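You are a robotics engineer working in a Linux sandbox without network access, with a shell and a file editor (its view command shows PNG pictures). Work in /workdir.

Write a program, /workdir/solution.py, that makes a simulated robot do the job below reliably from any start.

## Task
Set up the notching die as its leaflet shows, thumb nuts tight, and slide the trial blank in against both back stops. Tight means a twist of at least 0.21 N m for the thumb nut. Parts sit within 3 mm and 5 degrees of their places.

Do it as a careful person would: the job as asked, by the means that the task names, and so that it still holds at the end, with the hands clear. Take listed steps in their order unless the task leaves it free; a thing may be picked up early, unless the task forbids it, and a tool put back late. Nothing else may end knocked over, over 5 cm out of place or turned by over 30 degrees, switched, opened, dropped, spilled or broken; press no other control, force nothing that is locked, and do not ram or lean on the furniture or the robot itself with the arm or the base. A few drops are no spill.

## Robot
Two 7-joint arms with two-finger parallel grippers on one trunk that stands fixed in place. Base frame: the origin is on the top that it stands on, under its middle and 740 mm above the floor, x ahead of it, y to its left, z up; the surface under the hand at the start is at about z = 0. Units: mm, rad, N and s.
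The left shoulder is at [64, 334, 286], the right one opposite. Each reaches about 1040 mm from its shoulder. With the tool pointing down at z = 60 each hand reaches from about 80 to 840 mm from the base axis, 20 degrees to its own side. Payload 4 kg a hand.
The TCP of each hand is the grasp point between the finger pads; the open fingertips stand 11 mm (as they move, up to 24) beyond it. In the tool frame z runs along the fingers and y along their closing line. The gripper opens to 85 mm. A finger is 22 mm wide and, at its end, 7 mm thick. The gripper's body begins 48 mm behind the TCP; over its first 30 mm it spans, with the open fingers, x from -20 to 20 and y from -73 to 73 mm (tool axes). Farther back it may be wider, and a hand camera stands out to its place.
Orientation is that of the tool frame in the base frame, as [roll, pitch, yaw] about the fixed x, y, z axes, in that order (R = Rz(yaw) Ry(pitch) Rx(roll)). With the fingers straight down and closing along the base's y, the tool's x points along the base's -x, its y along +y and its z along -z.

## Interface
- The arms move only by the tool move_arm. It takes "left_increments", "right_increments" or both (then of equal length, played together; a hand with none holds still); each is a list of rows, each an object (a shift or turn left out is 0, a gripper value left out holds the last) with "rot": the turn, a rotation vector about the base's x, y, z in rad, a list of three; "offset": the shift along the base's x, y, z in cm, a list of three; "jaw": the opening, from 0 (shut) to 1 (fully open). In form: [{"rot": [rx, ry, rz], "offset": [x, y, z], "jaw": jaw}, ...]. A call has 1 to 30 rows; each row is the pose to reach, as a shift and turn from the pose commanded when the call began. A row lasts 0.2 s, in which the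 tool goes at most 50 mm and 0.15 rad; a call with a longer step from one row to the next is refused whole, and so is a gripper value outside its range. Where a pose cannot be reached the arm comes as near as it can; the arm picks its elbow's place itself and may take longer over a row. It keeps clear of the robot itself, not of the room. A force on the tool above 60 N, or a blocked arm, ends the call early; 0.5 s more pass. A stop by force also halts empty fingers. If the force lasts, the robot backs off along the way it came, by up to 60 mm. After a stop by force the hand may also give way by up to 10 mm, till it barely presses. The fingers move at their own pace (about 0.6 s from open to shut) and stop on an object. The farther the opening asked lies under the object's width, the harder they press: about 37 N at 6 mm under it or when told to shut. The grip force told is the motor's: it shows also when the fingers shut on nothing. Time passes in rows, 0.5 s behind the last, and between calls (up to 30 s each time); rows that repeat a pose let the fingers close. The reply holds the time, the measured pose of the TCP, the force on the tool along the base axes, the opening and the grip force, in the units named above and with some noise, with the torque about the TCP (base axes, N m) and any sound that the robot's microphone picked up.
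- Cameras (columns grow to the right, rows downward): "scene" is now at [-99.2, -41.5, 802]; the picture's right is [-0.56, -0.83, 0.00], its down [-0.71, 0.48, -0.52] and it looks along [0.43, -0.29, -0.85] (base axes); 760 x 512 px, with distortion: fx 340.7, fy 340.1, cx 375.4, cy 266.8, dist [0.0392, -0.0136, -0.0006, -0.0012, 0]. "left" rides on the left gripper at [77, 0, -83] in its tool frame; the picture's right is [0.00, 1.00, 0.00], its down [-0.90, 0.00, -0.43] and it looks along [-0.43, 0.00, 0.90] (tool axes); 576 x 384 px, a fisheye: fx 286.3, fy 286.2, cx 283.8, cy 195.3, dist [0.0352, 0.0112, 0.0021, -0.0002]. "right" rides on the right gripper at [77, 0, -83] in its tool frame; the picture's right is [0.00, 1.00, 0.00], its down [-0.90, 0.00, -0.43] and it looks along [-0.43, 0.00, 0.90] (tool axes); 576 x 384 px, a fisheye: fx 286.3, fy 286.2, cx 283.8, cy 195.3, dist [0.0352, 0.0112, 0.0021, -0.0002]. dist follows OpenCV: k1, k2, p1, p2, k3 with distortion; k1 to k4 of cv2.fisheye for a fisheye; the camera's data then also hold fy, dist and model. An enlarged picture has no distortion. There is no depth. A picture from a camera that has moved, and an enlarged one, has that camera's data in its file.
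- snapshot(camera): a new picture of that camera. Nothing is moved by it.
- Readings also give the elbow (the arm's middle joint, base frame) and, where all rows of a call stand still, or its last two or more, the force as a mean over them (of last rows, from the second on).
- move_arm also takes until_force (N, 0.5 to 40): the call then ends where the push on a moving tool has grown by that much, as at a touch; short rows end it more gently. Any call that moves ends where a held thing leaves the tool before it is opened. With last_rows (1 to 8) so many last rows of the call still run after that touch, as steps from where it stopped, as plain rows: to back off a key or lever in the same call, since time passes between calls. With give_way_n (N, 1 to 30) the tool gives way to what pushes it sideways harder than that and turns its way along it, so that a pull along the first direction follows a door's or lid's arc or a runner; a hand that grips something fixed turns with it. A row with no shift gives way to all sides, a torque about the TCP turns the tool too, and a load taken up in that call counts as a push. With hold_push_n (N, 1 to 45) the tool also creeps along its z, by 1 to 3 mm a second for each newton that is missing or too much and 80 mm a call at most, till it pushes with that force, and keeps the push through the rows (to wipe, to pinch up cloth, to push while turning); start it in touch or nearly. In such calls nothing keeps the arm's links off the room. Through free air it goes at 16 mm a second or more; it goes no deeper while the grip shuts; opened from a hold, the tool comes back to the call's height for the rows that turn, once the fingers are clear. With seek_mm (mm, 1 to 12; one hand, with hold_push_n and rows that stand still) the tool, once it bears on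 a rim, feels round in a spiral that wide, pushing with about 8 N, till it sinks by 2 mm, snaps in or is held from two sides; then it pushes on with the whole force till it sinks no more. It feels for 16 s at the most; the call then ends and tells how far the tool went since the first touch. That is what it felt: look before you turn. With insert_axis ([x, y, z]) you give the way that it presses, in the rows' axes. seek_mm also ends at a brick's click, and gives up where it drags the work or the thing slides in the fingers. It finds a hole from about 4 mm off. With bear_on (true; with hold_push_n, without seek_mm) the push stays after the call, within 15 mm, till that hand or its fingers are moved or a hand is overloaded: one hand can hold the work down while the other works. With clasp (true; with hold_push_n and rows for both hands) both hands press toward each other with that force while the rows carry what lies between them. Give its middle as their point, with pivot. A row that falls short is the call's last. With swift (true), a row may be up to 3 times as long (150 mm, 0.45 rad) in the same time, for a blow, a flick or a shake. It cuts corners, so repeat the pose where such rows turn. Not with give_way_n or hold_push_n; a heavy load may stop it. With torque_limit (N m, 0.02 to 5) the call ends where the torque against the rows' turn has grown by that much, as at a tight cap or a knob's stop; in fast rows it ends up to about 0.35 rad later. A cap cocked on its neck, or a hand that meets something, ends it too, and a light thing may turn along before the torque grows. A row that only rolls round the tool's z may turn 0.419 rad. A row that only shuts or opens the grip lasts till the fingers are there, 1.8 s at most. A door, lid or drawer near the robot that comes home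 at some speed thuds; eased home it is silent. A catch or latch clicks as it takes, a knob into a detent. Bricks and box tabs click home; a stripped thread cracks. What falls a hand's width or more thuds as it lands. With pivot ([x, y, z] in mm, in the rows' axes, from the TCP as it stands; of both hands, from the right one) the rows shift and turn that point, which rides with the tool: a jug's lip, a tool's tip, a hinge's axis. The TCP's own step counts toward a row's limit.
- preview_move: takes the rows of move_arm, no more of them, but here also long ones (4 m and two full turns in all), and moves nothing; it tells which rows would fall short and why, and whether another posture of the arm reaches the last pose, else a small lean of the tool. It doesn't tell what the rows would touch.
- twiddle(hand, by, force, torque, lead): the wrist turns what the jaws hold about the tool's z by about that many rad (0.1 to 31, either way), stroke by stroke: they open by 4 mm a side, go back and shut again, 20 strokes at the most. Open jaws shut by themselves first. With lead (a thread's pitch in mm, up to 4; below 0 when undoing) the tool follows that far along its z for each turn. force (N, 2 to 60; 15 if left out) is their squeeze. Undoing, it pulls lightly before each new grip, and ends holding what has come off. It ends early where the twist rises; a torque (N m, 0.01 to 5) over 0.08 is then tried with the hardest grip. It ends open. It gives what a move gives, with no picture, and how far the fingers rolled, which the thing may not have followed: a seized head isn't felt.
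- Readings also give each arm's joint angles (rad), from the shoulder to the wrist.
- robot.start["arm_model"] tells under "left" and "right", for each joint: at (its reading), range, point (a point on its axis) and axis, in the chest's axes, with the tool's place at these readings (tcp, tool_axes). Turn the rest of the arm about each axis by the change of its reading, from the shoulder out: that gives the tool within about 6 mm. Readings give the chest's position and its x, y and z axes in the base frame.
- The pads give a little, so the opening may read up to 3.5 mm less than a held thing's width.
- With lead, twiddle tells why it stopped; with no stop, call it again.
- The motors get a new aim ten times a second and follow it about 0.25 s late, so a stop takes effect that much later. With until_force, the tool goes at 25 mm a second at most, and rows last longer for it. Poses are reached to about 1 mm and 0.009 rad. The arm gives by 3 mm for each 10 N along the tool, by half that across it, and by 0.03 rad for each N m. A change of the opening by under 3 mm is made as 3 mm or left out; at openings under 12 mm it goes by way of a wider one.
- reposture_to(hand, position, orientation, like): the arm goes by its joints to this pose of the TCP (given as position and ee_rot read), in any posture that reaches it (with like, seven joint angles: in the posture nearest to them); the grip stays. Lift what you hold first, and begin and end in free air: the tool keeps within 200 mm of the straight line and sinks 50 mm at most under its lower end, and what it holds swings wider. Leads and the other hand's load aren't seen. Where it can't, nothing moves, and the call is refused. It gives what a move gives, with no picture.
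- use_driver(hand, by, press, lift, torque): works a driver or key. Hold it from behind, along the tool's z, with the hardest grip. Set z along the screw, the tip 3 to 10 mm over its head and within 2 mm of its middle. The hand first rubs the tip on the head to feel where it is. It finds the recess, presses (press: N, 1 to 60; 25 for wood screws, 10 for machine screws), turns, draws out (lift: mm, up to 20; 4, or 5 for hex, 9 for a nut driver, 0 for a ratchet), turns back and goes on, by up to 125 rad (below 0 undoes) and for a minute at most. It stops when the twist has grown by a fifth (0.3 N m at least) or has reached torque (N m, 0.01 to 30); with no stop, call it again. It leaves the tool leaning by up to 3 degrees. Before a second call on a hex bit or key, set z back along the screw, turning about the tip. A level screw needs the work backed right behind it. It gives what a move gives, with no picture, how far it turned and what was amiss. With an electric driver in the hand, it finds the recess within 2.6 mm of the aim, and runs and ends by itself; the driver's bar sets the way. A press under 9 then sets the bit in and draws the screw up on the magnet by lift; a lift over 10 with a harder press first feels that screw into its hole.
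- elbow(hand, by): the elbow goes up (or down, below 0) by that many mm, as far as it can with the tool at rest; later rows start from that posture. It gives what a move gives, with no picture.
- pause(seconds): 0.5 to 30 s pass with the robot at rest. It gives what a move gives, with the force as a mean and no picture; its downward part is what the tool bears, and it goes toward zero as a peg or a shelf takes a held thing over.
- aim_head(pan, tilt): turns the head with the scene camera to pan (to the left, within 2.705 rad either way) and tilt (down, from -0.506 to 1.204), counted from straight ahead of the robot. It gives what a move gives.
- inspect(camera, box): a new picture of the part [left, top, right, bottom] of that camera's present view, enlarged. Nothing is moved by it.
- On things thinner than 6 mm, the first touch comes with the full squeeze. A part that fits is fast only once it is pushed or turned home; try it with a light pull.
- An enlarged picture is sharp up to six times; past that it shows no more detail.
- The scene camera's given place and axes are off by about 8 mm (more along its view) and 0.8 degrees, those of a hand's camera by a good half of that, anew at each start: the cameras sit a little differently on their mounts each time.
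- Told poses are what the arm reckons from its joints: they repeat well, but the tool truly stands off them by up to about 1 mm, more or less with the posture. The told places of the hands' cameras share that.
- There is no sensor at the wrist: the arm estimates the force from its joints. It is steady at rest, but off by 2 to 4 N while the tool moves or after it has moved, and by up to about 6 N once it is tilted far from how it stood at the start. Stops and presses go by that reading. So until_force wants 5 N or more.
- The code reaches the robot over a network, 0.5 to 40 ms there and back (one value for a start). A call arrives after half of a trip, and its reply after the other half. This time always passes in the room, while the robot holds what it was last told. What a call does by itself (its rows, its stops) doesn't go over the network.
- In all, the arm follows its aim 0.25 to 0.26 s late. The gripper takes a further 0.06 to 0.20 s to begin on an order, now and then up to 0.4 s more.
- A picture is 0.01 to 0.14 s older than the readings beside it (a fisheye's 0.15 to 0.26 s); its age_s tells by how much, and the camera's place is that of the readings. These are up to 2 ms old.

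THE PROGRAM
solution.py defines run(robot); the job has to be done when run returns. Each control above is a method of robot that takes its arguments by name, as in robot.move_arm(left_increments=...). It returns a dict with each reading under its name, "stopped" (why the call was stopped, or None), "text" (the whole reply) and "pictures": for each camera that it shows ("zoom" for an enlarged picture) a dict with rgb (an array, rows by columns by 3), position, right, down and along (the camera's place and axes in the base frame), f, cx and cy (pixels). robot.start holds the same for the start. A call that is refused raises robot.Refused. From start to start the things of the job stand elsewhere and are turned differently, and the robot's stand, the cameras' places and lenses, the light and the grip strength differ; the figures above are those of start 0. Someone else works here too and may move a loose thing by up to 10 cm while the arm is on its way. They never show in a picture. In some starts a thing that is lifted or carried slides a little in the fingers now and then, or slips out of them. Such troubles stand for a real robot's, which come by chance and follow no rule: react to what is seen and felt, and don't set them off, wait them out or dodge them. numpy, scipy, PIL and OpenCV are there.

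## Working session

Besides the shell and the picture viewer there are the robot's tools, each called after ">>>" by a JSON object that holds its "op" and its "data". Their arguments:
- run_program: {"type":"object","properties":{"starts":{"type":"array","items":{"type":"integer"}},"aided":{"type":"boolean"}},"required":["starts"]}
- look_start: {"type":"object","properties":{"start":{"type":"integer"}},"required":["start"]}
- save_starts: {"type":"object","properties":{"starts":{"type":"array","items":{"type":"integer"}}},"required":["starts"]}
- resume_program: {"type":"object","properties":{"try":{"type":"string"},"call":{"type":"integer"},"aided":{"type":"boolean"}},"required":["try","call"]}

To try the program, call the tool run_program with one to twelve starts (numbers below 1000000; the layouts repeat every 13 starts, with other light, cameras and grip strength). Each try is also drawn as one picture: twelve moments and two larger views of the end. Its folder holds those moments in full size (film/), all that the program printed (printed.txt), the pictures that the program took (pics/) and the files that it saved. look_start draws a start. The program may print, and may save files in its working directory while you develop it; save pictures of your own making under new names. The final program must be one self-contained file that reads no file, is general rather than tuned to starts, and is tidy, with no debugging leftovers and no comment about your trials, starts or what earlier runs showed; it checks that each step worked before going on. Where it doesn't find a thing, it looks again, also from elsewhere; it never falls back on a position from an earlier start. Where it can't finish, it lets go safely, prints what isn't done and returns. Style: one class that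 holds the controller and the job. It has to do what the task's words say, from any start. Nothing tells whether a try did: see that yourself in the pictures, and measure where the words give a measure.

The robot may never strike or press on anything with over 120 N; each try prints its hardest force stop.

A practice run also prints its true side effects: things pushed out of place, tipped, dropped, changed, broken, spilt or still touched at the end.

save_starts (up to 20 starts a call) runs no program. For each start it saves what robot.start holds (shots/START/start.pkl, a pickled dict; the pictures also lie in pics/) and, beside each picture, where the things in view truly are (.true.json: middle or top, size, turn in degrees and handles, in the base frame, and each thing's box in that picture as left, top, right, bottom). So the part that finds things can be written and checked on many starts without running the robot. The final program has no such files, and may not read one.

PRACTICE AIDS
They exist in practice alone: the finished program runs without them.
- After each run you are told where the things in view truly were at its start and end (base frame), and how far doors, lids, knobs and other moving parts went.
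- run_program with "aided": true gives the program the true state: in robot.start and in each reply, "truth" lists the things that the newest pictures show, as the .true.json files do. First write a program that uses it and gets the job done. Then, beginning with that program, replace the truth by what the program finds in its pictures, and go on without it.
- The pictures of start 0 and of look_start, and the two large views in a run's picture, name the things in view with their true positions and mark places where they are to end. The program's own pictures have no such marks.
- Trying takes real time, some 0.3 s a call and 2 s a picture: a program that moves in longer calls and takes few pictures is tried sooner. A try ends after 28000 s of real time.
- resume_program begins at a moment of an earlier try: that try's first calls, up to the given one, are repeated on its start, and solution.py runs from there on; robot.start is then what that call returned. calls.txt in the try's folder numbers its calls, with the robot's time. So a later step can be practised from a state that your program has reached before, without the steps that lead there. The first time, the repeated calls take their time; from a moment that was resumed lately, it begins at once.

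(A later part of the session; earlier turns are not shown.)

```bash
cd /workdir && ls && ls dev | head -100 && wc -l dev/p[0-9]*.py solution.py && cat dev/p1_geo.py
```

```text
dev
pics
runs
shots
solution.py
start0
a.txt
b.txt
bak19
base.py
build.py
col.py
dbg.py
e1.py
e2.py
e3.py
e4.py
e5.py
e6.py
e7.py
e8.py
ed.py
kin.py
l1.png
l2.png
l3.png
lay.py
m.png
m2.png
m3.png
mont.py
o0.png
o1.png
o10.png
o11.png
o12.png
o13.png
o14.png
o15.png
o16.png
o17.png
o2.png
o3.png
o4.png
o5.png
o6.png
o7.png
o8.png
o9.png
old_p4_blank.txt
p1_geo.py
p2_vis.py
p2b_det.py
p2c_job.py
p3_cls.py
p4_blank.py
par.pkl
rs.sh
sh.py
sheet.py
sheet0.png
sheet12.png
sheet4.png
sheet8.png
sol.py
st.py
t1.py
t10.py
t11.py
t12.py
t13.py
t14.py
t15.py
t16.py
t17.py
t18.py
t19.py
t2.py
t20.py
t21.py
t22.py
t23.py
t24.py
t25.py
t26.py
t27.py
t28.py
t29.py
t3.py
t30.py
t31.py
t32.py
t33.py
t34.py
t4.py
t5.py
t6.py
t7.py
t8.py
t9.py
tr.sh
truth.py
vis0.py
vis1.py
vw.py
x1.py
   355 dev/p1_geo.py
   150 dev/p2_vis.py
   202 dev/p2b_det.py
   210 dev/p2c_job.py
   880 dev/p3_cls.py
   320 dev/p4_blank.py
  2117 solution.py
  4234 total
"""Sets up the notching die as its leaflet shows and slides the trial blank in.

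Lengths are in mm, angles in rad, poses are 4 x 4 matrices in the base frame. The die's own
frame lies on the bench midway between the two studs, with x towards the back stops.
"""
from contextlib import suppress
from functools import lru_cache
from itertools import product
from types import SimpleNamespace

import cv2
import numpy as np
from scipy import ndimage
from scipy.optimize import least_squares
from scipy.sparse.csgraph import dijkstra
from scipy.spatial import ConvexHull
from scipy.spatial.transform import Rotation

# ---------------------------------------------------------------------------- rigid motions

X, Y, Z = np.eye(3)


def turn(axis, angle=1.0):
    pose = np.eye(4)
    pose[:3, :3] = cv2.Rodrigues(np.asarray(axis, float) * angle)[0]
    return pose


def shift(x=0.0, y=0.0, z=0.0):
    pose = np.eye(4)
    pose[:3, 3] = x, y, z
    return pose


def inverse(pose):
    return np.linalg.inv(pose)


def moved(pose, points):
    return np.asarray(points) @ pose[:3, :3].T + pose[:3, 3]


def nudge(vector):
    """The pose for a shift and a rotation vector, given as six numbers."""
    return shift(*vector[:3]) @ turn(vector[3:])


def difference(start, end):
    """Shift and rotation vector, in base axes, that lead from one pose to another."""
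    spin = Rotation.from_matrix(end[:3, :3] @ start[:3, :3].T).as_rotvec()
    return np.r_[end[:3, 3] - start[:3, 3], spin]


def advanced(pose, vector):
    """The pose after a shift and a turn about its own origin, both in base axes."""
    result = turn(vector[3:]) @ pose
    result[:3, 3] = pose[:3, 3] + vector[:3]
    return result


def apart(one, other):
    """Distance and angle between two poses."""
    vector = difference(one, other)
    return np.linalg.norm(vector[:3]), np.linalg.norm(vector[3:])


def heading(vector):
    return np.arctan2(vector[1], vector[0])


def wrap(angle):
    return (angle + np.pi) % (2 * np.pi) - np.pi


DOWN = turn(Y, np.pi)

# ---------------------------------------------------------------------------- shapes


def solid(corners):
    """A convex body: its corners and its bounding planes, whose normals point outwards."""
    corners = np.asarray(corners, float)
    planes = np.unique(ConvexHull(corners).equations.round(6), axis=0)
    middle = corners.mean(0)
    return SimpleNamespace(corners=corners, planes=planes, middle=middle,
                           reach=np.linalg.norm(corners - middle, axis=1).max())


def placed(bodies, pose):
    back = inverse(pose)
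    return [SimpleNamespace(corners=moved(pose, body.corners), planes=body.planes @ back,
                            middle=moved(pose, body.middle), reach=body.reach) for body in bodies]


def rod(start, end, radius):
    across = np.linalg.svd([np.subtract(end, start)])[2][1:]
    return solid([point + spoke for point in (start, end) for spoke in circle(0, 0, radius, 10) @ across])


def prism(outline, low, high):
    return solid([(x, y, z) for x, y in outline for z in (low, high)])


def rectangle(x0, x1, y0, y1):
    return [(x0, y0), (x1, y0), (x1, y1), (x0, y1)]


def circle(x, y, radius, count=16):
    angles = np.arange(count) * 2 * np.pi / count
    return np.c_[x + radius * np.cos(angles), y + radius * np.sin(angles)]


def bevelled(x, y, dx, dy):
    """A rectangle of half sizes x and y with its corners cut by dx and dy."""
    half = [(x - dx, -y), (x, dy - y), (x, y - dy), (x - dx, y)]
    return half + [(-a, -b) for a, b in half]


def line(start, end, step):
    """Points along an edge, each followed by the edge's direction."""
    start, end = np.asarray(start, float), np.asarray(end, float)
    length = np.linalg.norm(end - start)
    count = max(1, round(length / step))
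    points = start + np.outer((np.arange(count) + 0.5) / count, end - start)
    return np.c_[points, np.tile((end - start) / length, (count, 1))]


def loop(outline, z, step=3.0):
    ring = [(x, y, z) for x, y in outline]
    return np.vstack([line(a, b, step) for a, b in zip(ring, ring[1:] + ring[:1])])


def rim(x, y, radius, z, count=16):
    spokes = circle(0, 0, 1, count)
    return np.c_[circle(x, y, radius, count), np.full(count, z),
                 -spokes[:, 1], spokes[:, 0], np.zeros(count)]


def shape(bodies, edges, barrels=()):
    """Bodies, sharp edges and upright cylinders (x, y, radius, low, high) of a thing."""
    corners = np.vstack([body.corners for body in bodies])
    return SimpleNamespace(bodies=bodies, edges=np.vstack(edges), barrels=barrels,
                           middle=(corners.min(0) + corners.max(0)) / 2,
                           size=corners.max(0) - corners.min(0))


def slab(outline, height, holes, step=3.0):
    """A flat part with its origin in the middle of its underside."""
    edges = [loop(outline, height - 0.4, step), loop(outline, 0.3, 2 * step)]
    return shape([prism(outline, 0, height)], edges + holes)


SHOE_TOP, PLATE_TOP, PIN_TOP, STUD_TOP = 50.0, 64.0, 84.0, 98.0
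PIN_X, PIN_Y, STOP_X, STOP_Y = 57.0, 106.5, 67.0, 40.0
SHANK = 12.5


def die_shape():
    bodies = [prism(rectangle(-40, 90, -45, 45), 30, SHOE_TOP - 1),
              prism(rectangle(-33.5, 84.5, -70, 70), SHOE_TOP, PLATE_TOP),
              prism(rectangle(-41, -33, -70, 70), SHOE_TOP, PLATE_TOP - 3)]
    edges = [loop(rectangle(-33.5, 84.5, -70, 70), PLATE_TOP - 0.2, 5),
             loop([(-85, 45), (-85, 143), (90, 143), (90, -143), (-85, -143), (-85, -45),
                   (-40, -45), (-40, 45)], SHOE_TOP - 2, 6)]
    barrels = []
    for side in (1, -1):
        bodies.append(prism(rectangle(-85, 90, 45 * side, 143 * side), 30, SHOE_TOP - 1))
        edges.append(rim(STOP_X, STOP_Y * side, 4.65, PLATE_TOP))
        for x, radius, tip, top in ((-PIN_X, 4, 2.4, PIN_TOP), (PIN_X, 4, 2.4, PIN_TOP),
                                    (0, 3.7, 3, STUD_TOP)):
            bodies.append(solid([(*p, z) for r, z in ((radius, SHOE_TOP), (radius, top - 4), (tip, top))
                                 for p in circle(x, PIN_Y * side, r, 8)]))
            edges.append(rim(x, PIN_Y * side, tip, top, 12))
            barrels.append((x, PIN_Y * side, radius, SHOE_TOP + 4, PIN_TOP - 5))
    return shape(bodies, edges, barrels)


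SHAPES = {
    "die": die_shape(),
    "insert": slab(bevelled(24, 15, 1, 1), 14, [rim(11.5, 0, 4.75, z, 20) for z in (0.2, 13.8)]
                   + [loop(rectangle(-9.3, 2.5, -4.4, 4.4), z, 1.5) for z in (0.2, 13.8)], 2),
    "gauge": slab(bevelled(74, 13, 9, 5), 8, [rim(-PIN_X, 0, 4.7, 7.8), rim(0, 0, 5.1, 7.8),
                                              rim(PIN_X, 0, 4.7, 7.8)]),
    "stripper": slab(bevelled(68, 23, 3, 3), 10, [rim(-PIN_X, 10, 4.6, 9.8, 24), rim(0, 10, 4.8, 9.8, 24),
                                                  rim(PIN_X, 10, 4.6, 9.8, 24)]),
    "nut": shape([prism(circle(0, 0, 9.7), 0, 5), prism(circle(0, 0, 13.6, 24), 5, 15)],
                 [rim(0, 0, 13.6, 15, 48), rim(0, 0, 13.6, 5, 48), rim(0, 0, 9.4, 0.2, 32),
                  rim(0, 0, 4.35, 15, 24), rim(0, 0, 4.35, 0, 24)],
                 [(0, 0, 13.9, 6, 14), (0, 0, 9.7, 1, 4)]),
    "stop": shape([prism(circle(0, 0, 4), 0, SHANK), prism(circle(0, 0, 7), SHANK, 29)],
                  [rim(0, 0, 6.7, 28.6, 32), rim(0, 0, 6.7, SHANK + 0.3, 24), rim(0, 0, 3.6, 0.3, 16)],
                  [(0, 0, 4, 1.5, SHANK - 0.5), (0, 0, 7, SHANK + 1.5, 27.5)]),
    "blank": shape([prism(rectangle(-60, 60, -92.5, 92.5), 0, 1)],
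                   [loop(rectangle(-60, 60, -92.5, 92.5), 0.7, 4)]),
    "stand": shape([prism(rectangle(-40, 40, -70, 70), 0, 40)],
                   [loop(rectangle(-40, 40, -70, 70), 40, 4)]),
}

# ---------------------------------------------------------------------------- the robot

HANDS = ("left", "right")
UPPER_ARM, FOREARM, WRIST = 420.8, 314.4, 309.5
SIGNS = {"left": np.array([-1, 1, 1, 1, 1, 1, 1]), "right": np.array([1, 1, -1, 1, -1, 1, -1])}
LIMITS = np.array([3.054, 2.199, 3.054, 2.53, 3.054, 2.042, 3.054])
SWEEP = np.array([30, 30, 20, 25, 12, 15, 6])
CAMERA = shift(77, 0, -83) @ turn(Y, -0.4447) @ turn(Z, np.pi / 2)
OPEN = 85.0
TRUNK = [((0, 0, 0), (0, 0, 20), 58), ((35, 0, 125), (-60, 0, 110), 40),
         ((0, 0, 60), (-125, 0, 760), 30), ((-150, 0, 800), (-150, 0, 860), 110)]


def forward(shoulder, joints):
    """Elbow, wrist and tool pose of an arm."""
    q = joints
    upper = shift(*shoulder) @ turn(Z, q[0]) @ turn(Y, q[1]) @ turn(Z, q[2]) @ shift(z=UPPER_ARM)
    fore = upper @ turn(Y, q[3]) @ shift(z=FOREARM)
    tool = fore @ turn(Z, q[4]) @ turn(Y, q[5]) @ turn(Z, q[6] + np.pi) @ shift(z=WRIST)
    return upper[:3, 3], fore[:3, 3], tool


def links(shoulder, joints):
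    """Column, upper arm, forearm and wrist of an arm, each as its two ends and its radius."""
    elbow, wrist, tool = forward(shoulder, joints)
    return [(shoulder * (1, 1, 0), shoulder, 48), (shoulder, elbow, 50), (elbow, wrist, 44),
            (wrist, moved(tool, (0, 0, -140)), 44)]


def ball_joint(pose):
    """The two sets of angles about z, y and z that make up a rotation."""
    lean = np.arccos(np.clip(pose[2, 2], -1, 1))
    if lean < 1e-4:
        return [np.array([heading(pose[:3, 0]), 0, 0])]
    first, last = heading(pose[:3, 2]), np.arctan2(pose[2, 1], -pose[2, 0])
    return [np.array([first, lean, last]), wrap(np.array([first + np.pi, -lean, last + np.pi]))]


def postures(shoulder, tool, swivels=np.linspace(-0.9, 0.9, 7)):
    """Sets of joint angles that reach a tool pose with the elbow swung that far from the top."""
    reach = tool[:3, 3] - WRIST * tool[:3, 2] - shoulder
    span = np.linalg.norm(reach)
    if not 200 < span < UPPER_ARM + FOREARM - 8:
        return []
    bend = np.arccos((span ** 2 - UPPER_ARM ** 2 - FOREARM ** 2) / (2 * UPPER_ARM * FOREARM))
    lead = np.arctan2(FOREARM * np.sin(bend), UPPER_ARM + FOREARM * np.cos(bend))
    aimed, flange = turn(Z, heading(reach)) @ turn(Y, np.arccos(reach[2] / span)), tool @ turn(Z, np.pi)
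    found = []
    for swivel in swivels:
        upper = aimed @ turn(Z, swivel) @ turn(Y, -lead)
        wrists = ball_joint((upper @ turn(Y, bend)).T @ flange)
        found += [np.r_[arm, bend, wrist] for arm in ball_joint(upper) for wrist in wrists]
    return sorted((q for q in found if allowed(q, 0.07)), key=strain)


def allowed(joints, margin):
    """Whether the joints are within their ranges, and the arm is neither bent over backwards nor inside out."""
    return (abs(joints) < LIMITS - margin).all() and joints[1] > -0.9 and abs(joints[2]) < 1.7 and joints[3] > 0


def strain(joints):
    """How awkward a posture is: rolled links, and joints near their ends."""
    return 0.5 * (abs(joints[2]) + abs(joints[4])) + 3 * np.maximum(0, abs(joints) - LIMITS + 0.3).sum()


def between(start, end):
    """Postures on the straight way between two, about a finger's width apart."""
    return np.linspace(start, end, int(np.linalg.norm((end - start) * SWEEP)) + 3)[1:-1]


def shortest(nodes, free):
    """The shortest chain of postures from the first to the second that passes only free ones, or None."""
    lengths = np.linalg.norm((np.array(nodes)[:, None] - nodes) * (1.5, 2, 1, 1.5, 1, 1, 1), axis=2) + 0.2
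    passable = set()
    while True:
        previous, chain = dijkstra(lengths, indices=1, return_predecessors=True)[1], [0]
        if previous[0] < 0:
            return None
        while chain[-1] != 1:
            chain.append(previous[chain[-1]])
        for edge in set(zip(chain, chain[1:])) - passable:
            steps = between(nodes[edge[0]], nodes[edge[1]])
            if not all(map(free, steps[np.argsort(np.arange(len(steps)) * 0.618 % 1)])):
                lengths[edge] = lengths[edge[::-1]] = 0
                break
            passable.add(edge)
        else:
            return [nodes[k] for k in chain]


def explored(start, goal, hints, free, effort):
    """A free chain of postures, found by growing a tree from each end till the two meet, or None."""
    def grow(tree, target):
        chain = tree[np.linalg.norm((np.array([chain[-1] for chain in tree]) - target) * SWEEP, axis=1).argmin()]
        steps = [*between(chain[-1], target), target]
        count = next((k for k, joints in enumerate(steps) if not free(joints)), len(steps))
        if count:
            tree.append(chain + [steps[count - 1]])
        return tree[-1] if count else chain

    trees, random = [[[start]], [[goal]]], np.random.default_rng(0)
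    for _ in range(effort):
        this, that = sorted(trees, key=lambda tree: len(tree) * random.uniform(0.3, 1))
        near = this[random.integers(len(this))][-1] if random.random() < 0.7 else random.choice(hints)
        one = grow(this, near + random.normal(0, 0.6 * random.random(), 7))
        other = grow(that, one[-1])
        if other[-1] is one[-1]:
            nodes = (one + other[-2::-1])[::1 if one[0] is start else -1]
            return shortest([start, goal] + nodes[1:-1], free) or nodes
    return None


def fingertip(opening):
    """How far the fingertips stand beyond the TCP."""
    return np.sqrt(57.5 ** 2 - (opening / 2 - 5.7) ** 2) - 33


@lru_cache(maxsize=None)
def gripper(opening):
    """The gripper in the tool frame: its bodies, points on their faces, and both pads."""
    def bar(start, end, thickness, width):
        along = np.subtract(end, start)
        frame = shift(0, *start) @ turn(X, -np.arctan2(*along))
        return frame, (-width, width), (-thickness, thickness), (-4, np.linalg.norm(along) + 4), 8

    pad, tip = opening / 2, fingertip(opening)
    swing = 0.699 - np.arcsin((pad - 5.7) / 57.5)
    knuckle = np.array([30.6 + 31.7 * np.cos(swing - 0.12), -83.5 + 31.7 * np.sin(swing - 0.12)])
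    inner, outer = np.array([pad + 7.5, tip - 44]), np.array([pad + 24.5, tip - 51])
    boxes = []
    for side in (1, -1):
        mirror = np.array([side, 1])
        boxes += [(np.eye(4), (-11, 11), (side * pad, side * (pad + 7)), (tip - 38, tip), 5.5),
                  (np.eye(4), (-9, 9), (side * (pad + 7), side * (pad + 13)), (tip - 44, tip - 6), 6),
                  bar(inner * mirror, outer * mirror, 7, 13.5),
                  bar(outer * mirror, knuckle * mirror, 7, 14),
                  bar(inner * mirror, np.array([13.2, -77.5]) * mirror, 6, 19.5)]
    boxes += [(np.eye(4), (-20, 20), (-24, 24), (-70, -48), 12),
              (np.eye(4), (-22, 22), (-44, 44), (-100, -68), 15),
              (np.eye(4), (-56, -30), (-19, 19), (-124, -88), 13),
              (np.eye(4), (64, 99), (-14, 14), (-118, -80), 12),
              (np.eye(4), (38, 80), (-46, 46), (-182, -140), 15)]
    bodies, points = [], []
    for frame, *spans, step in boxes:
        ticks = [np.linspace(a, b, int(np.ceil(abs(b - a) / step)) + 1) for a, b in spans]
        grid = np.array(list(product(*ticks)))
        on_face = np.any([np.isin(grid[:, k], spans[k]) for k in range(3)], axis=0)
        points.append(moved(frame, grid[on_face]))
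        bodies.append(solid(moved(frame, list(product(*spans)))))
    return SimpleNamespace(bodies=bodies[:-2], points=np.vstack(points))


def segment_distance(points, start, end):
    start, along = np.asarray(start, float), np.subtract(end, start)
    share = np.clip((points - start) @ along / (along @ along), 0, 1)
    return np.linalg.norm(points - start - np.outer(share, along), axis=1)
```

```bash
cd /workdir && cat dev/p2_vis.py
```

```text
# ---------------------------------------------------------------------------- pictures

CELL = 2.0
GRID = np.dstack(np.meshgrid(np.arange(-150, 900, CELL), np.arange(-1250, 1250, CELL), indexing="ij"))


def cells(points):
    """Index of the cells of the bench map under some points."""
    index = np.rint((np.asarray(points)[..., :2] - GRID[0, 0]) / CELL).astype(int)
    return tuple(np.clip(index, 0, np.array(GRID.shape[:2]) - 1).T)


def distance_to(mask):
    return CELL * cv2.distanceTransform((~mask).astype(np.uint8), cv2.DIST_L2, 5).clip(0, 999)


def broad(mask, width):
    """The parts of a mask on the bench map that are at least that wide."""
    return cv2.morphologyEx(mask.astype(np.uint8), cv2.MORPH_OPEN, np.ones((int(width / CELL) | 1,) * 2)) > 0


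def footprint(bodies, grow):
    """The cells of the bench map under some bodies or within grow mm of them."""
    mask = np.zeros(GRID.shape[:2], np.uint8)
    for body in bodies:
        cv2.fillConvexPoly(mask, cv2.convexHull(np.transpose(cells(body.corners)[::-1]).astype(np.int32)), 1)
    return distance_to(mask > 0) <= grow


def make_view(picture, mount):
    """An undistorted picture with its camera's pose, corrected by the measured mounting error."""
    axes = np.transpose([picture["right"], picture["down"], picture["along"]])
    told = shift(*picture["position"]) @ turn(Rotation.from_matrix(axes).as_rotvec())
    image = np.log(cv2.GaussianBlur(picture["rgb"].astype(np.float32), (0, 0), 0.8) + 8)
    grain = np.median(np.linalg.norm(image[::3, 1::3] - image[::3, :-1:3], axis=2))
    return SimpleNamespace(told=told, eye=told @ mount, f=picture["f"], image=image, grain=grain,
                           centre=np.array([picture["cx"], picture["cy"]]), screens=[])


def project(view, points):
    local = moved(inverse(view.eye), points)
    return view.centre + view.f * local[..., :2] / np.maximum(local[..., 2:], 1)


def sample(image, pixels):
    return cv2.remap(image, pixels.astype(np.float32), None, cv2.INTER_LINEAR, borderMode=cv2.BORDER_REPLICATE)


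def hidden(points, eye, bodies, grow):
    """Which points the bodies, grown by a margin, hide from an eye."""
    result = np.zeros(len(points), bool)
    for body in bodies:
        here = points @ body.planes[:, :3].T + body.planes[:, 3] - grow
        there = body.planes[:, :3] @ eye + body.planes[:, 3] - grow
        crossing = here / np.where(abs(here - there) < 1e-9, 1e-9, here - there)
        enter = np.where(here > 0, np.where(there < 0, crossing, 2), 0).max(1)
        leave = np.where((here <= 0) & (there > 0), crossing, 1).min(1)
        result |= enter < leave
    return result



def outline(view, kind, pose, screens):
    """The points, with their directions, on those edges of a thing that a picture can show."""
    form, eye = SHAPES[kind], moved(inverse(pose), view.eye[:3, 3])
    edges = [form.edges]
    for x, y, radius, low, high in form.barrels:
        towards = eye[:2] - (x, y)
        spread = np.arccos(radius / max(np.linalg.norm(towards), radius))
        for angle in (heading(towards) + spread, heading(towards) - spread):
            side = x + radius * np.cos(angle), y + radius * np.sin(angle)
            edges.append(line((*side, low), (*side, high), 1.5))
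    edges = np.vstack(edges)
    edges = edges[~hidden(edges[:, :3], eye, form.bodies, -0.8)]
    points = moved(pose, edges[:, :3])
    pixels = project(view, points)
    inside = ((pixels > 4) & (pixels < np.array(view.image.shape[1::-1]) - 5)).all(1)
    return edges[inside & ~hidden(points, view.eye[:3, 3], view.screens + screens, 1.5)]


def cross_sections(view, edges, poses, reach):
    """How clear an edge the picture shows across each edge point, every half pixel within reach.

    Also gives how far each point goes across its edge from the first pose to each of the others.
    """
    pixels = project(view, moved(poses[0], edges[:, :3]))
    along = project(view, moved(poses[0], edges[:, :3] + 0.1 * edges[:, 3:])) - pixels
    along /= np.linalg.norm(along, axis=1, keepdims=True) + 1e-9
    across = along[:, ::-1] * (-1, 1)
    slopes = [((project(view, moved(pose, edges[:, :3])) - pixels) * across).sum(1) for pose in poses[1:]]
    track = pixels[:, None] + np.arange(-reach - 1, reach + 1.1, 0.5)[:, None] * across[:, None]
    strips = [sample(view.image, track + step * along[:, None]) for step in (-2, 0, 2)]
    strip = sum(strips) / 3
    rise = np.linalg.norm(strip[:, 4:] - strip[:, :-4], axis=2)
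    askew = np.linalg.norm(strips[2] - strips[0], axis=2)[:, 2:-2] / 2
    rise = np.maximum(rise - 0.5 * askew, 0)
    return rise / (rise + 0.04 + 3 * view.grain), np.transpose(slopes)


def align(views, kind, pose, spread, screens=(), frame=None):
    """Fits a thing's edges to pictures; returns its pose and the share of its edges that match.

    spread tells how far the first pose may be off, along and about the axes of frame, which by
    default are the base axes in the thing's middle. The search narrows round by round.
    """
    frame = shift(*moved(pose, SHAPES[kind].middle)) if frame is None else frame
    basis = np.diag(spread)[np.flatnonzero(spread)]
    random = np.random.default_rng(0)

    def posed(amounts):
        return frame @ nudge(amounts @ basis) @ inverse(frame) @ pose

    def measure(amounts, scale):
        poses = [posed(amounts + step) for step in np.eye(len(basis) + 1, len(basis), -1) / 100]
        seen = [(view, outline(view, kind, poses[0], list(screens))) for view in views]
        seen = [(view, edges) for view, edges in seen if len(edges) >= 12]
        if not seen:
            return None, None
        pixels_per_mm = max(view.f / apart(view.eye, frame)[0] for view, _ in seen)
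        far = np.linalg.norm(np.multiply(spread, np.repeat([1, SHAPES[kind].size.max() / 2], 3)))
        reach = int(min(2 * scale * far * pixels_per_mm, 120)) + 3
        strength, slopes = zip(*(cross_sections(view, edges, poses, reach) for view, edges in seen))
        return np.vstack(strength), 200 * np.vstack(slopes)

    amounts, share = np.zeros(len(basis)), 0.0
    for scale in (1, 0.45, 0.2, 0.08, 0, 0, 0):
        strength, slopes = measure(amounts, scale)
        if strength is None:
            return pose, 0.0
        rows, middle = np.arange(len(strength)), strength.shape[1] // 2
        if scale:
            width = 1 + 2 * int(0.12 * scale * np.median(np.linalg.norm(slopes, axis=1)))
            strength = ndimage.uniform_filter1d(ndimage.maximum_filter1d(strength, width), width)
            steps = scale * random.normal(size=(3000, len(basis)))
            steps[0] = 0
            columns = np.clip(np.rint(middle + steps @ slopes.T).astype(int), 0, 2 * middle)
            score = strength[rows, columns].mean(1) - 0.004 * ((amounts + steps) ** 2).sum(1)
            amounts = amounts + steps[score.argmax()]
            continue
        peak = 1 + (strength * np.exp(-np.linspace(-1, 1, 2 * middle + 1) ** 2 / 2))[:, 1:-1].argmax(1)
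        before, best, after = (strength[rows, peak + k] for k in (-1, 0, 1))
        bow = np.minimum(before - 2 * best + after, -1e-6)
        misses = peak - middle + np.clip((before - after) / (2 * bow), -1, 1)
        weights = np.where(best > 0.3, best, 0) / (1 + (misses / 2) ** 2)
        normal = slopes.T * weights @ slopes + 20 * np.eye(len(basis))
        amounts = amounts + np.linalg.solve(normal, slopes.T @ (weights * misses) - 20 * amounts)
        share = np.mean((best > 0.35) & (abs(misses) < 3))
    return posed(amounts), share
```

```bash
cd /workdir && cat dev/p2b_det.py dev/p2c_job.py
```

```text
def silhouette(view, bodies, grow):
    """The pixels that some bodies cover, and those within grow pixels of them."""
    mask = np.zeros(view.image.shape[:2], np.uint8)
    for body in bodies:
        depth = moved(inverse(view.eye), body.corners)[:, 2] - 10
        front, back = body.corners[depth > 0], body.corners[depth <= 0]
        if len(front):
            share = depth[depth > 0, None] / (depth[depth > 0, None] - depth[depth <= 0])
            cuts = front[:, None] + share[..., None] * (back - front[:, None])
            pixels = project(view, np.vstack([front, cuts.reshape(-1, 3)])).clip(-3e4, 3e4)
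            cv2.fillConvexPoly(mask, cv2.convexHull(pixels.round().astype(np.int32)), 1)
    return cv2.dilate(mask, np.ones((2 * grow + 1,) * 2)) > 0


def overhead(view, layer, height):
    """A layer of a picture, laid on the bench map as if all it shows were at one height."""
    local = inverse(view.eye)[:3] @ [[0, CELL, GRID[0, 0, 0]], [CELL, 0, GRID[0, 0, 1]], [0, 0, height], [0, 0, 1]]
    lens = np.array([[view.f, 0, view.centre[0]], [0, view.f, view.centre[1]], [0, 0, 1]])
    plan = cv2.warpPerspective(layer.astype(np.float32), lens @ local, GRID.shape[1::-1],
                               flags=cv2.INTER_LINEAR | cv2.WARP_INVERSE_MAP)
    rows, columns = np.ogrid[:plan.shape[0], :plan.shape[1]]
    return plan * (local[2, 0] * columns + local[2, 1] * rows + local[2, 2] > 0)


def colours(view, shown):
    """Which pixels show the green mat, and which something yellow, pale or dark."""
    red, green, blue = cv2.split(cv2.GaussianBlur(view.image, (0, 0), 1.0))
    greenness, warmth, light = green - (red + blue) / 2, red - blue, (red + green + blue) / 3
    cool = shown & (warmth < np.percentile(warmth[shown], 15) + 0.25)
    lit = cool & (light > np.median(light[cool]) - 0.5)
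    level = np.percentile(greenness[lit], 70)
    likely = lit & (abs(greenness - level) < 0.03)

    def above_mat(layer):
        weight, total = (cv2.blur(np.float32(likely * value), (121, 121)) for value in (1, layer))
        return layer - (total + 0.02 * np.median(layer[likely])) / (weight + 0.02)

    greenness, warmth, light = map(above_mat, (greenness, warmth, light))
    grey = ((greenness < -0.025) | (light > 0.35) | (light < -0.65)) & (warmth < 0.22)
    return {"mat": ~grey & (warmth < 0.1), "yellow": (warmth > 0.45) & (greenness > 0),
            "pale": grey & (light > -0.1), "dark": grey & (light < 0.2)}


def looks(colour, filled, least, height, turns, outlines, near, far):
    """How a thing shows from above.

    Its colour fills a share of its outlines, which lie at a height, and is absent from a band
    between near and far round them. A sighting has to match by at least a given amount.
    """
    return SimpleNamespace(colour=colour, filled=filled, least=least, height=height, turns=turns,
                           outlines=outlines, near=near, far=far)


def grounded(kind, spin):
    """The pose in which a part that is turned so rests on the bench, with its main body over the origin."""
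    bodies = placed(SHAPES[kind].bodies, spin)
    return shift(*-bodies[-1].middle[:2], -min(body.corners[:, 2].min() for body in bodies)) @ spin


HALF_TURN = range(0, 180, 6)
YAWS = np.arange(12) * np.pi / 6
ROUND = ("nut", "stop")
HOLDER_FLOOR, HOLDER_TOP = 5.0, 18.0
TUMBLED = {kind: [grounded(kind, turn(Y, angle)) for angle in (np.pi / 2, np.pi)] for kind in ROUND}
TUMBLED["insert"] = [grounded("insert", turn(X, np.pi / 2))]
LOOKS = {
    "die": looks("yellow", 1, 0.7, SHOE_TOP, range(-60, 61, 6),
                 [rectangle(-83, 88, 74 * side, 141 * side) for side in (1, -1)], 8, 30),
    "blank": looks("pale", 0.98, 0.86, 41, HALF_TURN, [rectangle(-58, 58, -90, 90)], 6, 20),
    "stripper": looks("yellow", 0.9, 0.7, 7, HALF_TURN, [rectangle(-66, 66, -21, 21)], 7, 16),
    "gauge": looks("pale", 0.7, 0.68, 8, HALF_TURN, [rectangle(-70, 70, -11, 11)], 5, 14),
    "insert": looks("dark", 0.7, 0.62, 14, range(0, 180, 10), [rectangle(-22, 22, -13, 13)], 5, 14),
    "nut": looks("dark", 0.7, 0.62, 15, [0], [circle(0, 0, 12)], 5, 14),
    "stop": looks("yellow", 0.62, 0.62, 20, [0], [circle(0, 0, 4.5)], 16, 22),
}


@lru_cache(maxsize=None)
def stencil(kind, degrees):
    """Weights that count a colour for a thing within its outline and against it just outside."""
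    outlines, near, far = LOOKS[kind].outlines, LOOKS[kind].near, LOOKS[kind].far
    size = int(np.linalg.norm(np.vstack(outlines), axis=1).max() + far) // int(CELL) + 2
    inside = np.zeros((2 * size + 1,) * 2, np.uint8)
    for corners in outlines:
        spots = np.array(corners) @ turn(Z, np.radians(degrees))[:2, :2].T / CELL + size
        cv2.fillConvexPoly(inside, np.rint(spots[:, ::-1] * 16).astype(np.int32), 1, shift=4)
    around = (distance_to(inside > 0) > near) & (distance_to(inside > 0) <= far)
    return ((inside / inside.sum() - around / around.sum()) / 2).astype(np.float32)


def patches(view, kind, layers, shown, least, raised=0):
    """Rough poses of patches that have a thing's colour and outline, the likeliest first."""
    turns = LOOKS[kind].turns
    plan = overhead(view, np.where(layers[LOOKS[kind].colour], 1, -1) * shown, LOOKS[kind].height + raised)
    if not (plan > 0).any():
        return []
    left, top, width, depth = cv2.boundingRect((plan > 0).astype(np.uint8))
    part = np.s_[max(top - 60, 0):top + depth + 60, max(left - 60, 0):left + width + 60]
    scores = np.array([cv2.filter2D(plan[part], -1, stencil(kind, degrees), borderType=cv2.BORDER_CONSTANT)
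                       for degrees in turns])
    best, found = scores.max(0), []
    while best.max() > least and len(found) < 8:
        cell = np.unravel_index(best.argmax(), best.shape)
        yaw = np.radians(turns[scores[:, cell[0], cell[1]].argmax()])
        found.append(shift(*GRID[part][cell]) @ turn(Z, yaw))
        best[np.linalg.norm(GRID[part] - GRID[part][cell], axis=2) < max(20, SHAPES[kind].size.max() / 2)] = 0
    return found


def guesses(kind, rough, fallen):
    """The ways in which a thing may rest where a patch of its colour was seen."""
    if kind == "blank":
        rough = rough @ turn(Z, np.pi * (rough[0, 0] < 0))
        return [rough @ shift(z=SHAPES["stand"].size[2])] + [rough] * fallen
    ends = (0, np.pi) if kind in ("insert", "stripper") else (0,)
    poses = [rough @ turn(Z, yaw) for yaw in ends] + [rough @ shift(z=HOLDER_FLOOR)] * (kind == "stop")
    for rest in TUMBLED.get(kind, [])[:None if fallen else kind == "stop"]:
        yaws = YAWS[::2] if kind in ROUND and lying(rest) else ends
        poses += [rough @ turn(Z, yaw) @ rest for yaw in yaws]
    return poses


def lying(pose):
    return abs(pose[2, 2]) < 0.7


def slack(kind, pose):
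    """How far the turn of a thing may be from a guess at it."""
    return 0.3 * lying(pose) if kind in ROUND else 4 / SHAPES[kind].size.max()


def relief(bodies):
    """The height of some bodies over each cell of the bench map."""
    return np.max([footprint([body], 0) * body.corners[:, 2].max() for body in bodies], axis=0)


def draped(kind, pose, heights):
    """A resting pose, lifted and tipped so that the thing lies on a relief."""
    middle = centre(kind, pose)[:2]
    edge = moved(pose, SHAPES[kind].edges[:, :3])[:, :2] - middle
    spots = np.vstack([share * edge for share in (1, 0.75, 0.5, 0.25)])
    hull = solid(np.r_[np.c_[spots, heights[cells(middle + spots)]], np.c_[spots, np.full(len(spots), -1)]])
    *normal, offset = max(hull.planes[hull.planes[:, 2] > 0.1], key=lambda plane: plane[3] / plane[2])
    tip = np.cross(Z, normal) / np.sinc(np.arccos(min(1, normal[2])) / np.pi)
    return shift(*middle, -offset / normal[2]) @ turn(tip) @ shift(*-middle) @ pose


def centre(kind, pose):
    return moved(pose, SHAPES[kind].middle)


def overlap(kind, pose, other_kind, other_pose):
    """Whether two sightings claim the same place on the bench."""
    def within(kind, pose, point):
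        local = moved(inverse(pose), point) - SHAPES[kind].middle
        return (abs(local) < SHAPES[kind].size / 2 + (5, 5, 15)).all()

    return (within(kind, pose, centre(other_kind, other_pose))
            or within(other_kind, other_pose, centre(kind, pose)))


def likeness(view, kind, pose, layers, shown):
    """Shares of a thing's colour within its outline and just outside it, and of mat around it."""
    covered = silhouette(view, placed(SHAPES[kind].bodies, pose), 0)
    millimetre = view.f / apart(view.eye, pose)[0]
    outside = distance_to(covered) / (CELL * millimetre)
    colour = layers[LOOKS[kind].colour]
    zones = ((colour, covered), (colour, (outside > 2.5) & (outside < 6)), (layers["mat"], abs(outside - 14) < 4))
    return [(layer & zone & shown).sum() / max((zone & shown).sum(), 0.4 * zone.sum(), 1) for layer, zone in zones]


def hollow(view, point):
    """Whether a bright yellow ring with a dull middle shows near a point, as on a brass nut."""
    across = np.dstack(np.meshgrid(*2 * [np.arange(-18, 19)]))
    patch = np.exp(sample(view.image, project(view, point + across @ view.eye[:3, :2].T)))
    warmth = patch[..., 0] - patch[..., 2]
    levels = np.linspace(np.median(warmth), warmth.max(), 11)[1:-1]
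    pits = sum(ndimage.binary_fill_holes(warmth > level) & (warmth <= level) for level in levels)
    return pits[6:-6, 6:-6].sum() > 20


def sightings(view, layers, shown, screens, fallen):
    """The loose parts that a picture shows: kind, pose and how well each matches, up to 1."""
    found = []
    for kind in list(LOOKS)[1:]:
        for rough in patches(view, kind, layers, shown, 0.55):
            poses = guesses(kind, rough, kind in fallen)
            if likeness(view, kind, poses[0], layers, shown)[2] < 0.4:
                continue
            fits = [align([view], kind, pose, (3, 3, 0, 0, 0, slack(kind, pose)), screens) for pose in poses]
            pose, share = max(fits, key=lambda fit: fit[1])
            within, beside, _ = likeness(view, kind, pose, layers, shown)
            match = share * min(1, within / LOOKS[kind].filled) * (1 - 1.5 * beside)
            if match > LOOKS[kind].least:
                found.append((kind, pose, match))
    kept = []
    for kind, pose, match in sorted(found, key=lambda sighting: -sighting[2]):
        if not any(overlap(kind, pose, *other[:2]) for other in kept):
            kept.append((kind, pose, match))
    return kept


# ---------------------------------------------------------------------------- the leaflet's steps

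GAUGE_TOP = PLATE_TOP + SHAPES["gauge"].size[2]
STRIPPER_TOP = GAUGE_TOP + SHAPES["stripper"].size[2]
THREAD = 7.5
STEPS = {
    "insert": [shift(x, side * (PIN_Y - 11.5), SHOE_TOP) @ turn(Z, side * np.pi / 2)
               for x in (PIN_X, -PIN_X) for side in (1, -1)],
    "stop": [shift(STOP_X, side * STOP_Y, PLATE_TOP - SHANK) for side in (1, -1)],
    "gauge": [shift(0, side * PIN_Y, PLATE_TOP) for side in (1, -1)],
    "stripper": [turn(Z, yaw) @ shift(0, PIN_Y - 10, GAUGE_TOP) for yaw in (0, np.pi)],
    "nut": [shift(0, side * PIN_Y, STRIPPER_TOP + THREAD) for side in (1, -1)],
}
ALIKE = {"insert": [0], "stripper": [0], "gauge": [0, np.pi], "nut": YAWS, "stop": YAWS}
FREE_ABOVE = {"insert": PIN_TOP, "stop": PLATE_TOP, "gauge": STUD_TOP, "stripper": STUD_TOP, "nut": STUD_TOP}
TILTS = np.radians([0, 15, -15, 28, -28, 40, -40, 50, -50])
TIP_GAP = 1.6


def footing(kind, pose):
    """A frame in the middle of a thing's main body: z is square to the side that it rests on, x lies along it."""
    axes = pose[:3, :3].T
    up = abs(axes[:, 2]).argmax()
    x, z = axes[int(up == 0)], axes[up] * np.sign(axes[up, 2])
    if kind in ROUND and lying(pose):
        x, z = axes[2], Z - axes[2] * axes[2, 2]
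    frame = shift(*moved(pose, SHAPES[kind].bodies[-1].middle))
    frame[:3, :3] = np.transpose([x, np.cross(z, x), z]) / (1, np.linalg.norm(z), np.linalg.norm(z))
    return frame


def holds(kind, pose, size):
    """Where the fingers may close on a thing: a cost, a turn and a shift in its footing, and the width."""
    if kind in ROUND and lying(pose):
        return [(0, angle, 3.7 * np.cos(angle) * (kind == "stop"), size[1]) for angle in (0, np.pi)]
    if kind in ROUND:
        aside = product(np.r_[YAWS, YAWS + np.pi / 12], (6, -6) if pose[2, 2] > 0 else ())
        return [(0, angle, 0, size[1]) for angle in YAWS] + [(0.9, angle, x, size[1]) for angle, x in aside]
    offsets = (0, 10, -10) if kind == "insert" else (0, 14, -14, 28, -28, 42, -42)
    lengthwise = [(1, side * np.pi / 2, 0, size[0]) for side in (1, -1) if size[0] < 60]
    return [(abs(x) / 20, angle, x, size[1]) for x in offsets for angle in (0, np.pi)] + lengthwise


def grasps(kind, pose, tilts=TILTS):
    """Ways to pinch a resting thing: a cost, the tool's pose in the thing's frame, and the width.

    A tumbled thing is taken slantwise, with the pads short of the side that it is to rest on next.
    """
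    frame, found = footing(kind, pose), []
    corners = [body.corners for body in placed(SHAPES[kind].bodies, inverse(frame) @ pose)]
    whole, size = np.vstack(corners), np.ptp(corners[-1], axis=0)
    low = max(whole[:, 2].min() + TIP_GAP, -size[2] / 2 - 1)
    if kind == "stop" and pose[2, 2] > 0.7:
        low = max(-size[2] / 2, HOLDER_TOP + 0.4 - frame[2, 3]) + TIP_GAP
    tumbled = pose[2, 2] < (-0.7 if kind == "stop" else 0.7)
    for (cost, angle, x, width), tilt in product(holds(kind, pose, size), tilts):
        facing = turn(Y, tilt) @ DOWN
        pad = moved(facing, list(product(np.linspace(-11, 11, 23), [0], fingertip(width) - np.arange(38))))
        height, ahead = low - pad[:, 2].min(), -np.sign(tilt)
        x -= pad[pad[:, 2] + height < size[2] / 2, 0].mean()
        if tumbled and abs(tilt) > 0.6:
            reach = (ahead * whole @ turn(Z, angle)[:3, 0]).max()
            x = ahead * (reach - TIP_GAP - (ahead * pad[:, 0]).max())
        grip = inverse(pose) @ frame @ turn(Z, angle) @ shift(x, 0, height) @ facing
        found.append((cost + 2 * tilt ** 2, grip, width))
    return sorted(found, key=lambda grasp: grasp[0])


def cargo(kind, grip):
    """Points of a held thing in the tool's frame."""
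    return moved(inverse(grip), SHAPES[kind].edges[::2, :3])


def seating(kind, seat, grip, width):
    """The tool pose that brings a held thing onto a seat, or as near as the fingertips allow."""
    tips = moved(seat @ grip, [(x, 0, fingertip(width)) for x in (-11, 11)])[:, 2].min()
    ground = seat[2, 3] + SHANK * (kind == "stop") if on_die(seat) else 0
    return shift(z=max(0, ground + 1 - tips)) @ seat @ grip


def on_die(seat):
    return seat[2, 3] > SHOE_TOP - 5


def placings(kind, grip, width, seats):
    """The number and pose of each seat on which a held thing can be set from above, and the tool's pose there."""
    for (index, seat), yaw in product(enumerate(seats), ALIKE[kind]):
        seat = seat @ turn(Z, yaw)
        if seat[2] @ grip[:, 2] < -0.5:
            tool = seating(kind, seat, grip, width)
            if tool[2, 3] - seat[2] @ grip[:, 3] < (7 if kind == "stop" and on_die(seat) else 1.5):
                yield index, seat, tool


def misplaced(kind, pose, seat):
    """How far a thing is from a seat, in mm and rad, leaving out turns that change nothing."""
    length, angle = apart(pose, seat)
    return length, np.arccos(min(1, pose[:3, 2] @ seat[:3, 2])) if kind in ROUND else angle


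def pressings(kind, pose):
    """Ways to set the fingertips on top of a resting thing: a cost, the tool's pose and its opening."""
    size, found = SHAPES[kind].size, []
    top = moved(pose, SHAPES[kind].bodies[-1].corners)[:, 2].max()
    middle = moved(pose, SHAPES[kind].bodies[-1].middle)
    long, frame = size[0] > 60, shift(*middle[:2], top) @ turn(Z, heading(pose[:3, 0]))
    spots = product((0, 0.15, -0.15, 0.3, -0.3), (0, 0.25, -0.25)) if kind not in ROUND else [(0, 0)]
    for (x, y), yaw, tilt in product(spots, YAWS, TILTS[[0, 3, 4, 7, 8]] * 0.9):
        opening = 30 * int(long and abs(np.sin(yaw)) > 0.99)
        tip = shift(-11 * np.sign(tilt), 0, -fingertip(opening))
        tool = frame @ shift(x * size[0], y * size[1]) @ turn(Z, yaw) @ turn(Y, tilt) @ DOWN @ tip
        found.append((3 * abs(x) + 2 * abs(y) + abs(tilt) + 0.6 * (long and not opening), tool, opening))
    return sorted(found, key=lambda pressing: pressing[0])


# ---------------------------------------------------------------------------- the blank

STAND = shift(15, 0, -SHAPES["stand"].size[2])
HOME = shift(z=PLATE_TOP)
LEAVE_OPENING, HANDING_OPENING = 26, 44
HANDING_COST = 4.0
PAD = np.array(list(product((-11, -5, 0, 5, 11), [0], fingertip(1) - np.arange(0, 38, 3))))


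def level(x, y, z, yaw, roll):
    """The pose of a level tool that closes upright, with its shut fingertips at a point."""
    return shift(x, y, z + 0.5) @ turn(Z, yaw) @ turn(Y, np.pi / 2) @ turn(Z, roll) @ shift(z=-fingertip(1))


def off_stand(stand, tool):
    """How far a level tool's pads are from the stand's sides."""
    return (abs(moved(inverse(stand) @ tool, PAD)[:, :2]) - SHAPES["stand"].size[:2] / 2).max(1).min()


def ledge_tools(stand):
    """Level tool poses all round the stand, with the lower finger as near to it as is safe."""
    for yaw, aside, roll in product(np.arange(48) * np.pi / 24, range(-70, 71, 14), (np.pi / 2, -np.pi / 2)):
        tool = stand @ turn(Z, yaw) @ level(-130, aside, SHAPES["stand"].size[2], 0, roll)
        for _ in range(8):
            tool = tool @ shift(z=off_stand(stand, tool) - 6)
        if off_stand(stand, tool) < 7:
            yield tool


def pitched(stand, flat, gap):
    """A level tool pose, tipped about the stand's far corner until the gripper is a gap above the bench.

    Also gives the opening with which the lower finger then passes under the blank, or None.
    """
    corners = moved(stand, SHAPES["stand"].bodies[0].corners)
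    pivot = shift(*corners[(corners @ (flat[:3, 2] + Z)).argmax()])
    for pitch in np.arange(0.08, 0.4, 0.015):
        tool = pivot @ turn(np.cross(Z, flat[:3, 2]), pitch) @ inverse(pivot) @ flat
        opening = 4 * int((tool[2, 3] - flat[2, 3]) / 2) + 10
        if opening < OPEN and moved(tool, gripper(opening).points)[:, 2].min() > gap:
            return tool, opening
    return flat, None


def pinch_cost(grip):
    """How poor a hold on the blank's faces is: infinite if it is too shallow, or the blank is in the way."""
    share = (abs(moved(grip, PAD)[:, :2]) < SHAPES["blank"].size[:2] / 2).all(1).mean()
    if not 0.38 < share < 0.95:
        return np.inf
    points = cargo("blank", grip)
    gap = min((points @ body.planes[:, :3].T + body.planes[:, 3]).max(1).min() for body in gripper(48).bodies)
    return 2 * max(0, 0.7 - share) + np.linalg.norm(grip[:2, 3]) / 100 if gap > 6 else np.inf


def from_behind(grip):
    """A grip on the blank, which is alike when turned end for end, as one on its trailing half."""
    return turn(Z, np.pi * (grip[0, 3] > 0)) @ grip


def edge_grips():
    """Grips on the blank's trailing edge, each with its cost, the best first."""
    grips = [level(-34, y, 0, yaw * np.pi / 12, roll)
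             for y, yaw, roll in product(range(-56, 57, 14), range(-3, 4), (np.pi / 2, -np.pi / 2))]
    costs = np.array([pinch_cost(grip) + abs(grip[1, 2]) / 2 for grip in grips])
    return [(costs[k], grips[k]) for k in costs.argsort() if costs[k] < np.inf]


def sagging(grip):
    """A grip on the blank as it is once the blank's weight has tipped it between the pads."""
    pads = moved(grip, PAD).mean(0)
    return shift(*pads) @ turn(np.cross(Z, pads), 1.6e-4) @ shift(*-pads) @ grip


def feeding(x, z):
    """The blank's pose in the die's frame, nose down a little, with its leading edge at x and z."""
    return shift(x, 0, z) @ turn(Y, 0.06) @ shift(-SHAPES["blank"].size[0] / 2)


def withdrawn(tool, grip):
    """The pose of a nearly level tool after it has drawn back, at the same height, clear of the blank."""
    for length in range(44, 200, 8):
        points = moved(grip @ shift(z=-length), gripper(HANDING_OPENING).points)
        if (abs(points[:, :2]) - SHAPES["blank"].size[:2] / 2).max(1).min() > 16:
            break
    return shift(*(-length * tool[:2, 2])) @ tool


def pushings():
    """Ways to set the sides of the shut fingers against the edge of the blank at home: a cost and the tool's pose."""
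    for side, lean, yaw in product(TILTS[:5], TILTS[:7], (0, np.pi)):
        contact = shift(-SHAPES["blank"].size[0] / 2 - 11 / np.cos(lean), 0, PLATE_TOP)
        facing = turn(X, side) @ turn(Y, lean) @ turn(Z, yaw) @ DOWN
        yield 3 * side ** 2 + lean ** 2 + (lean > 0), contact @ facing @ shift(z=15 - fingertip(0))
```

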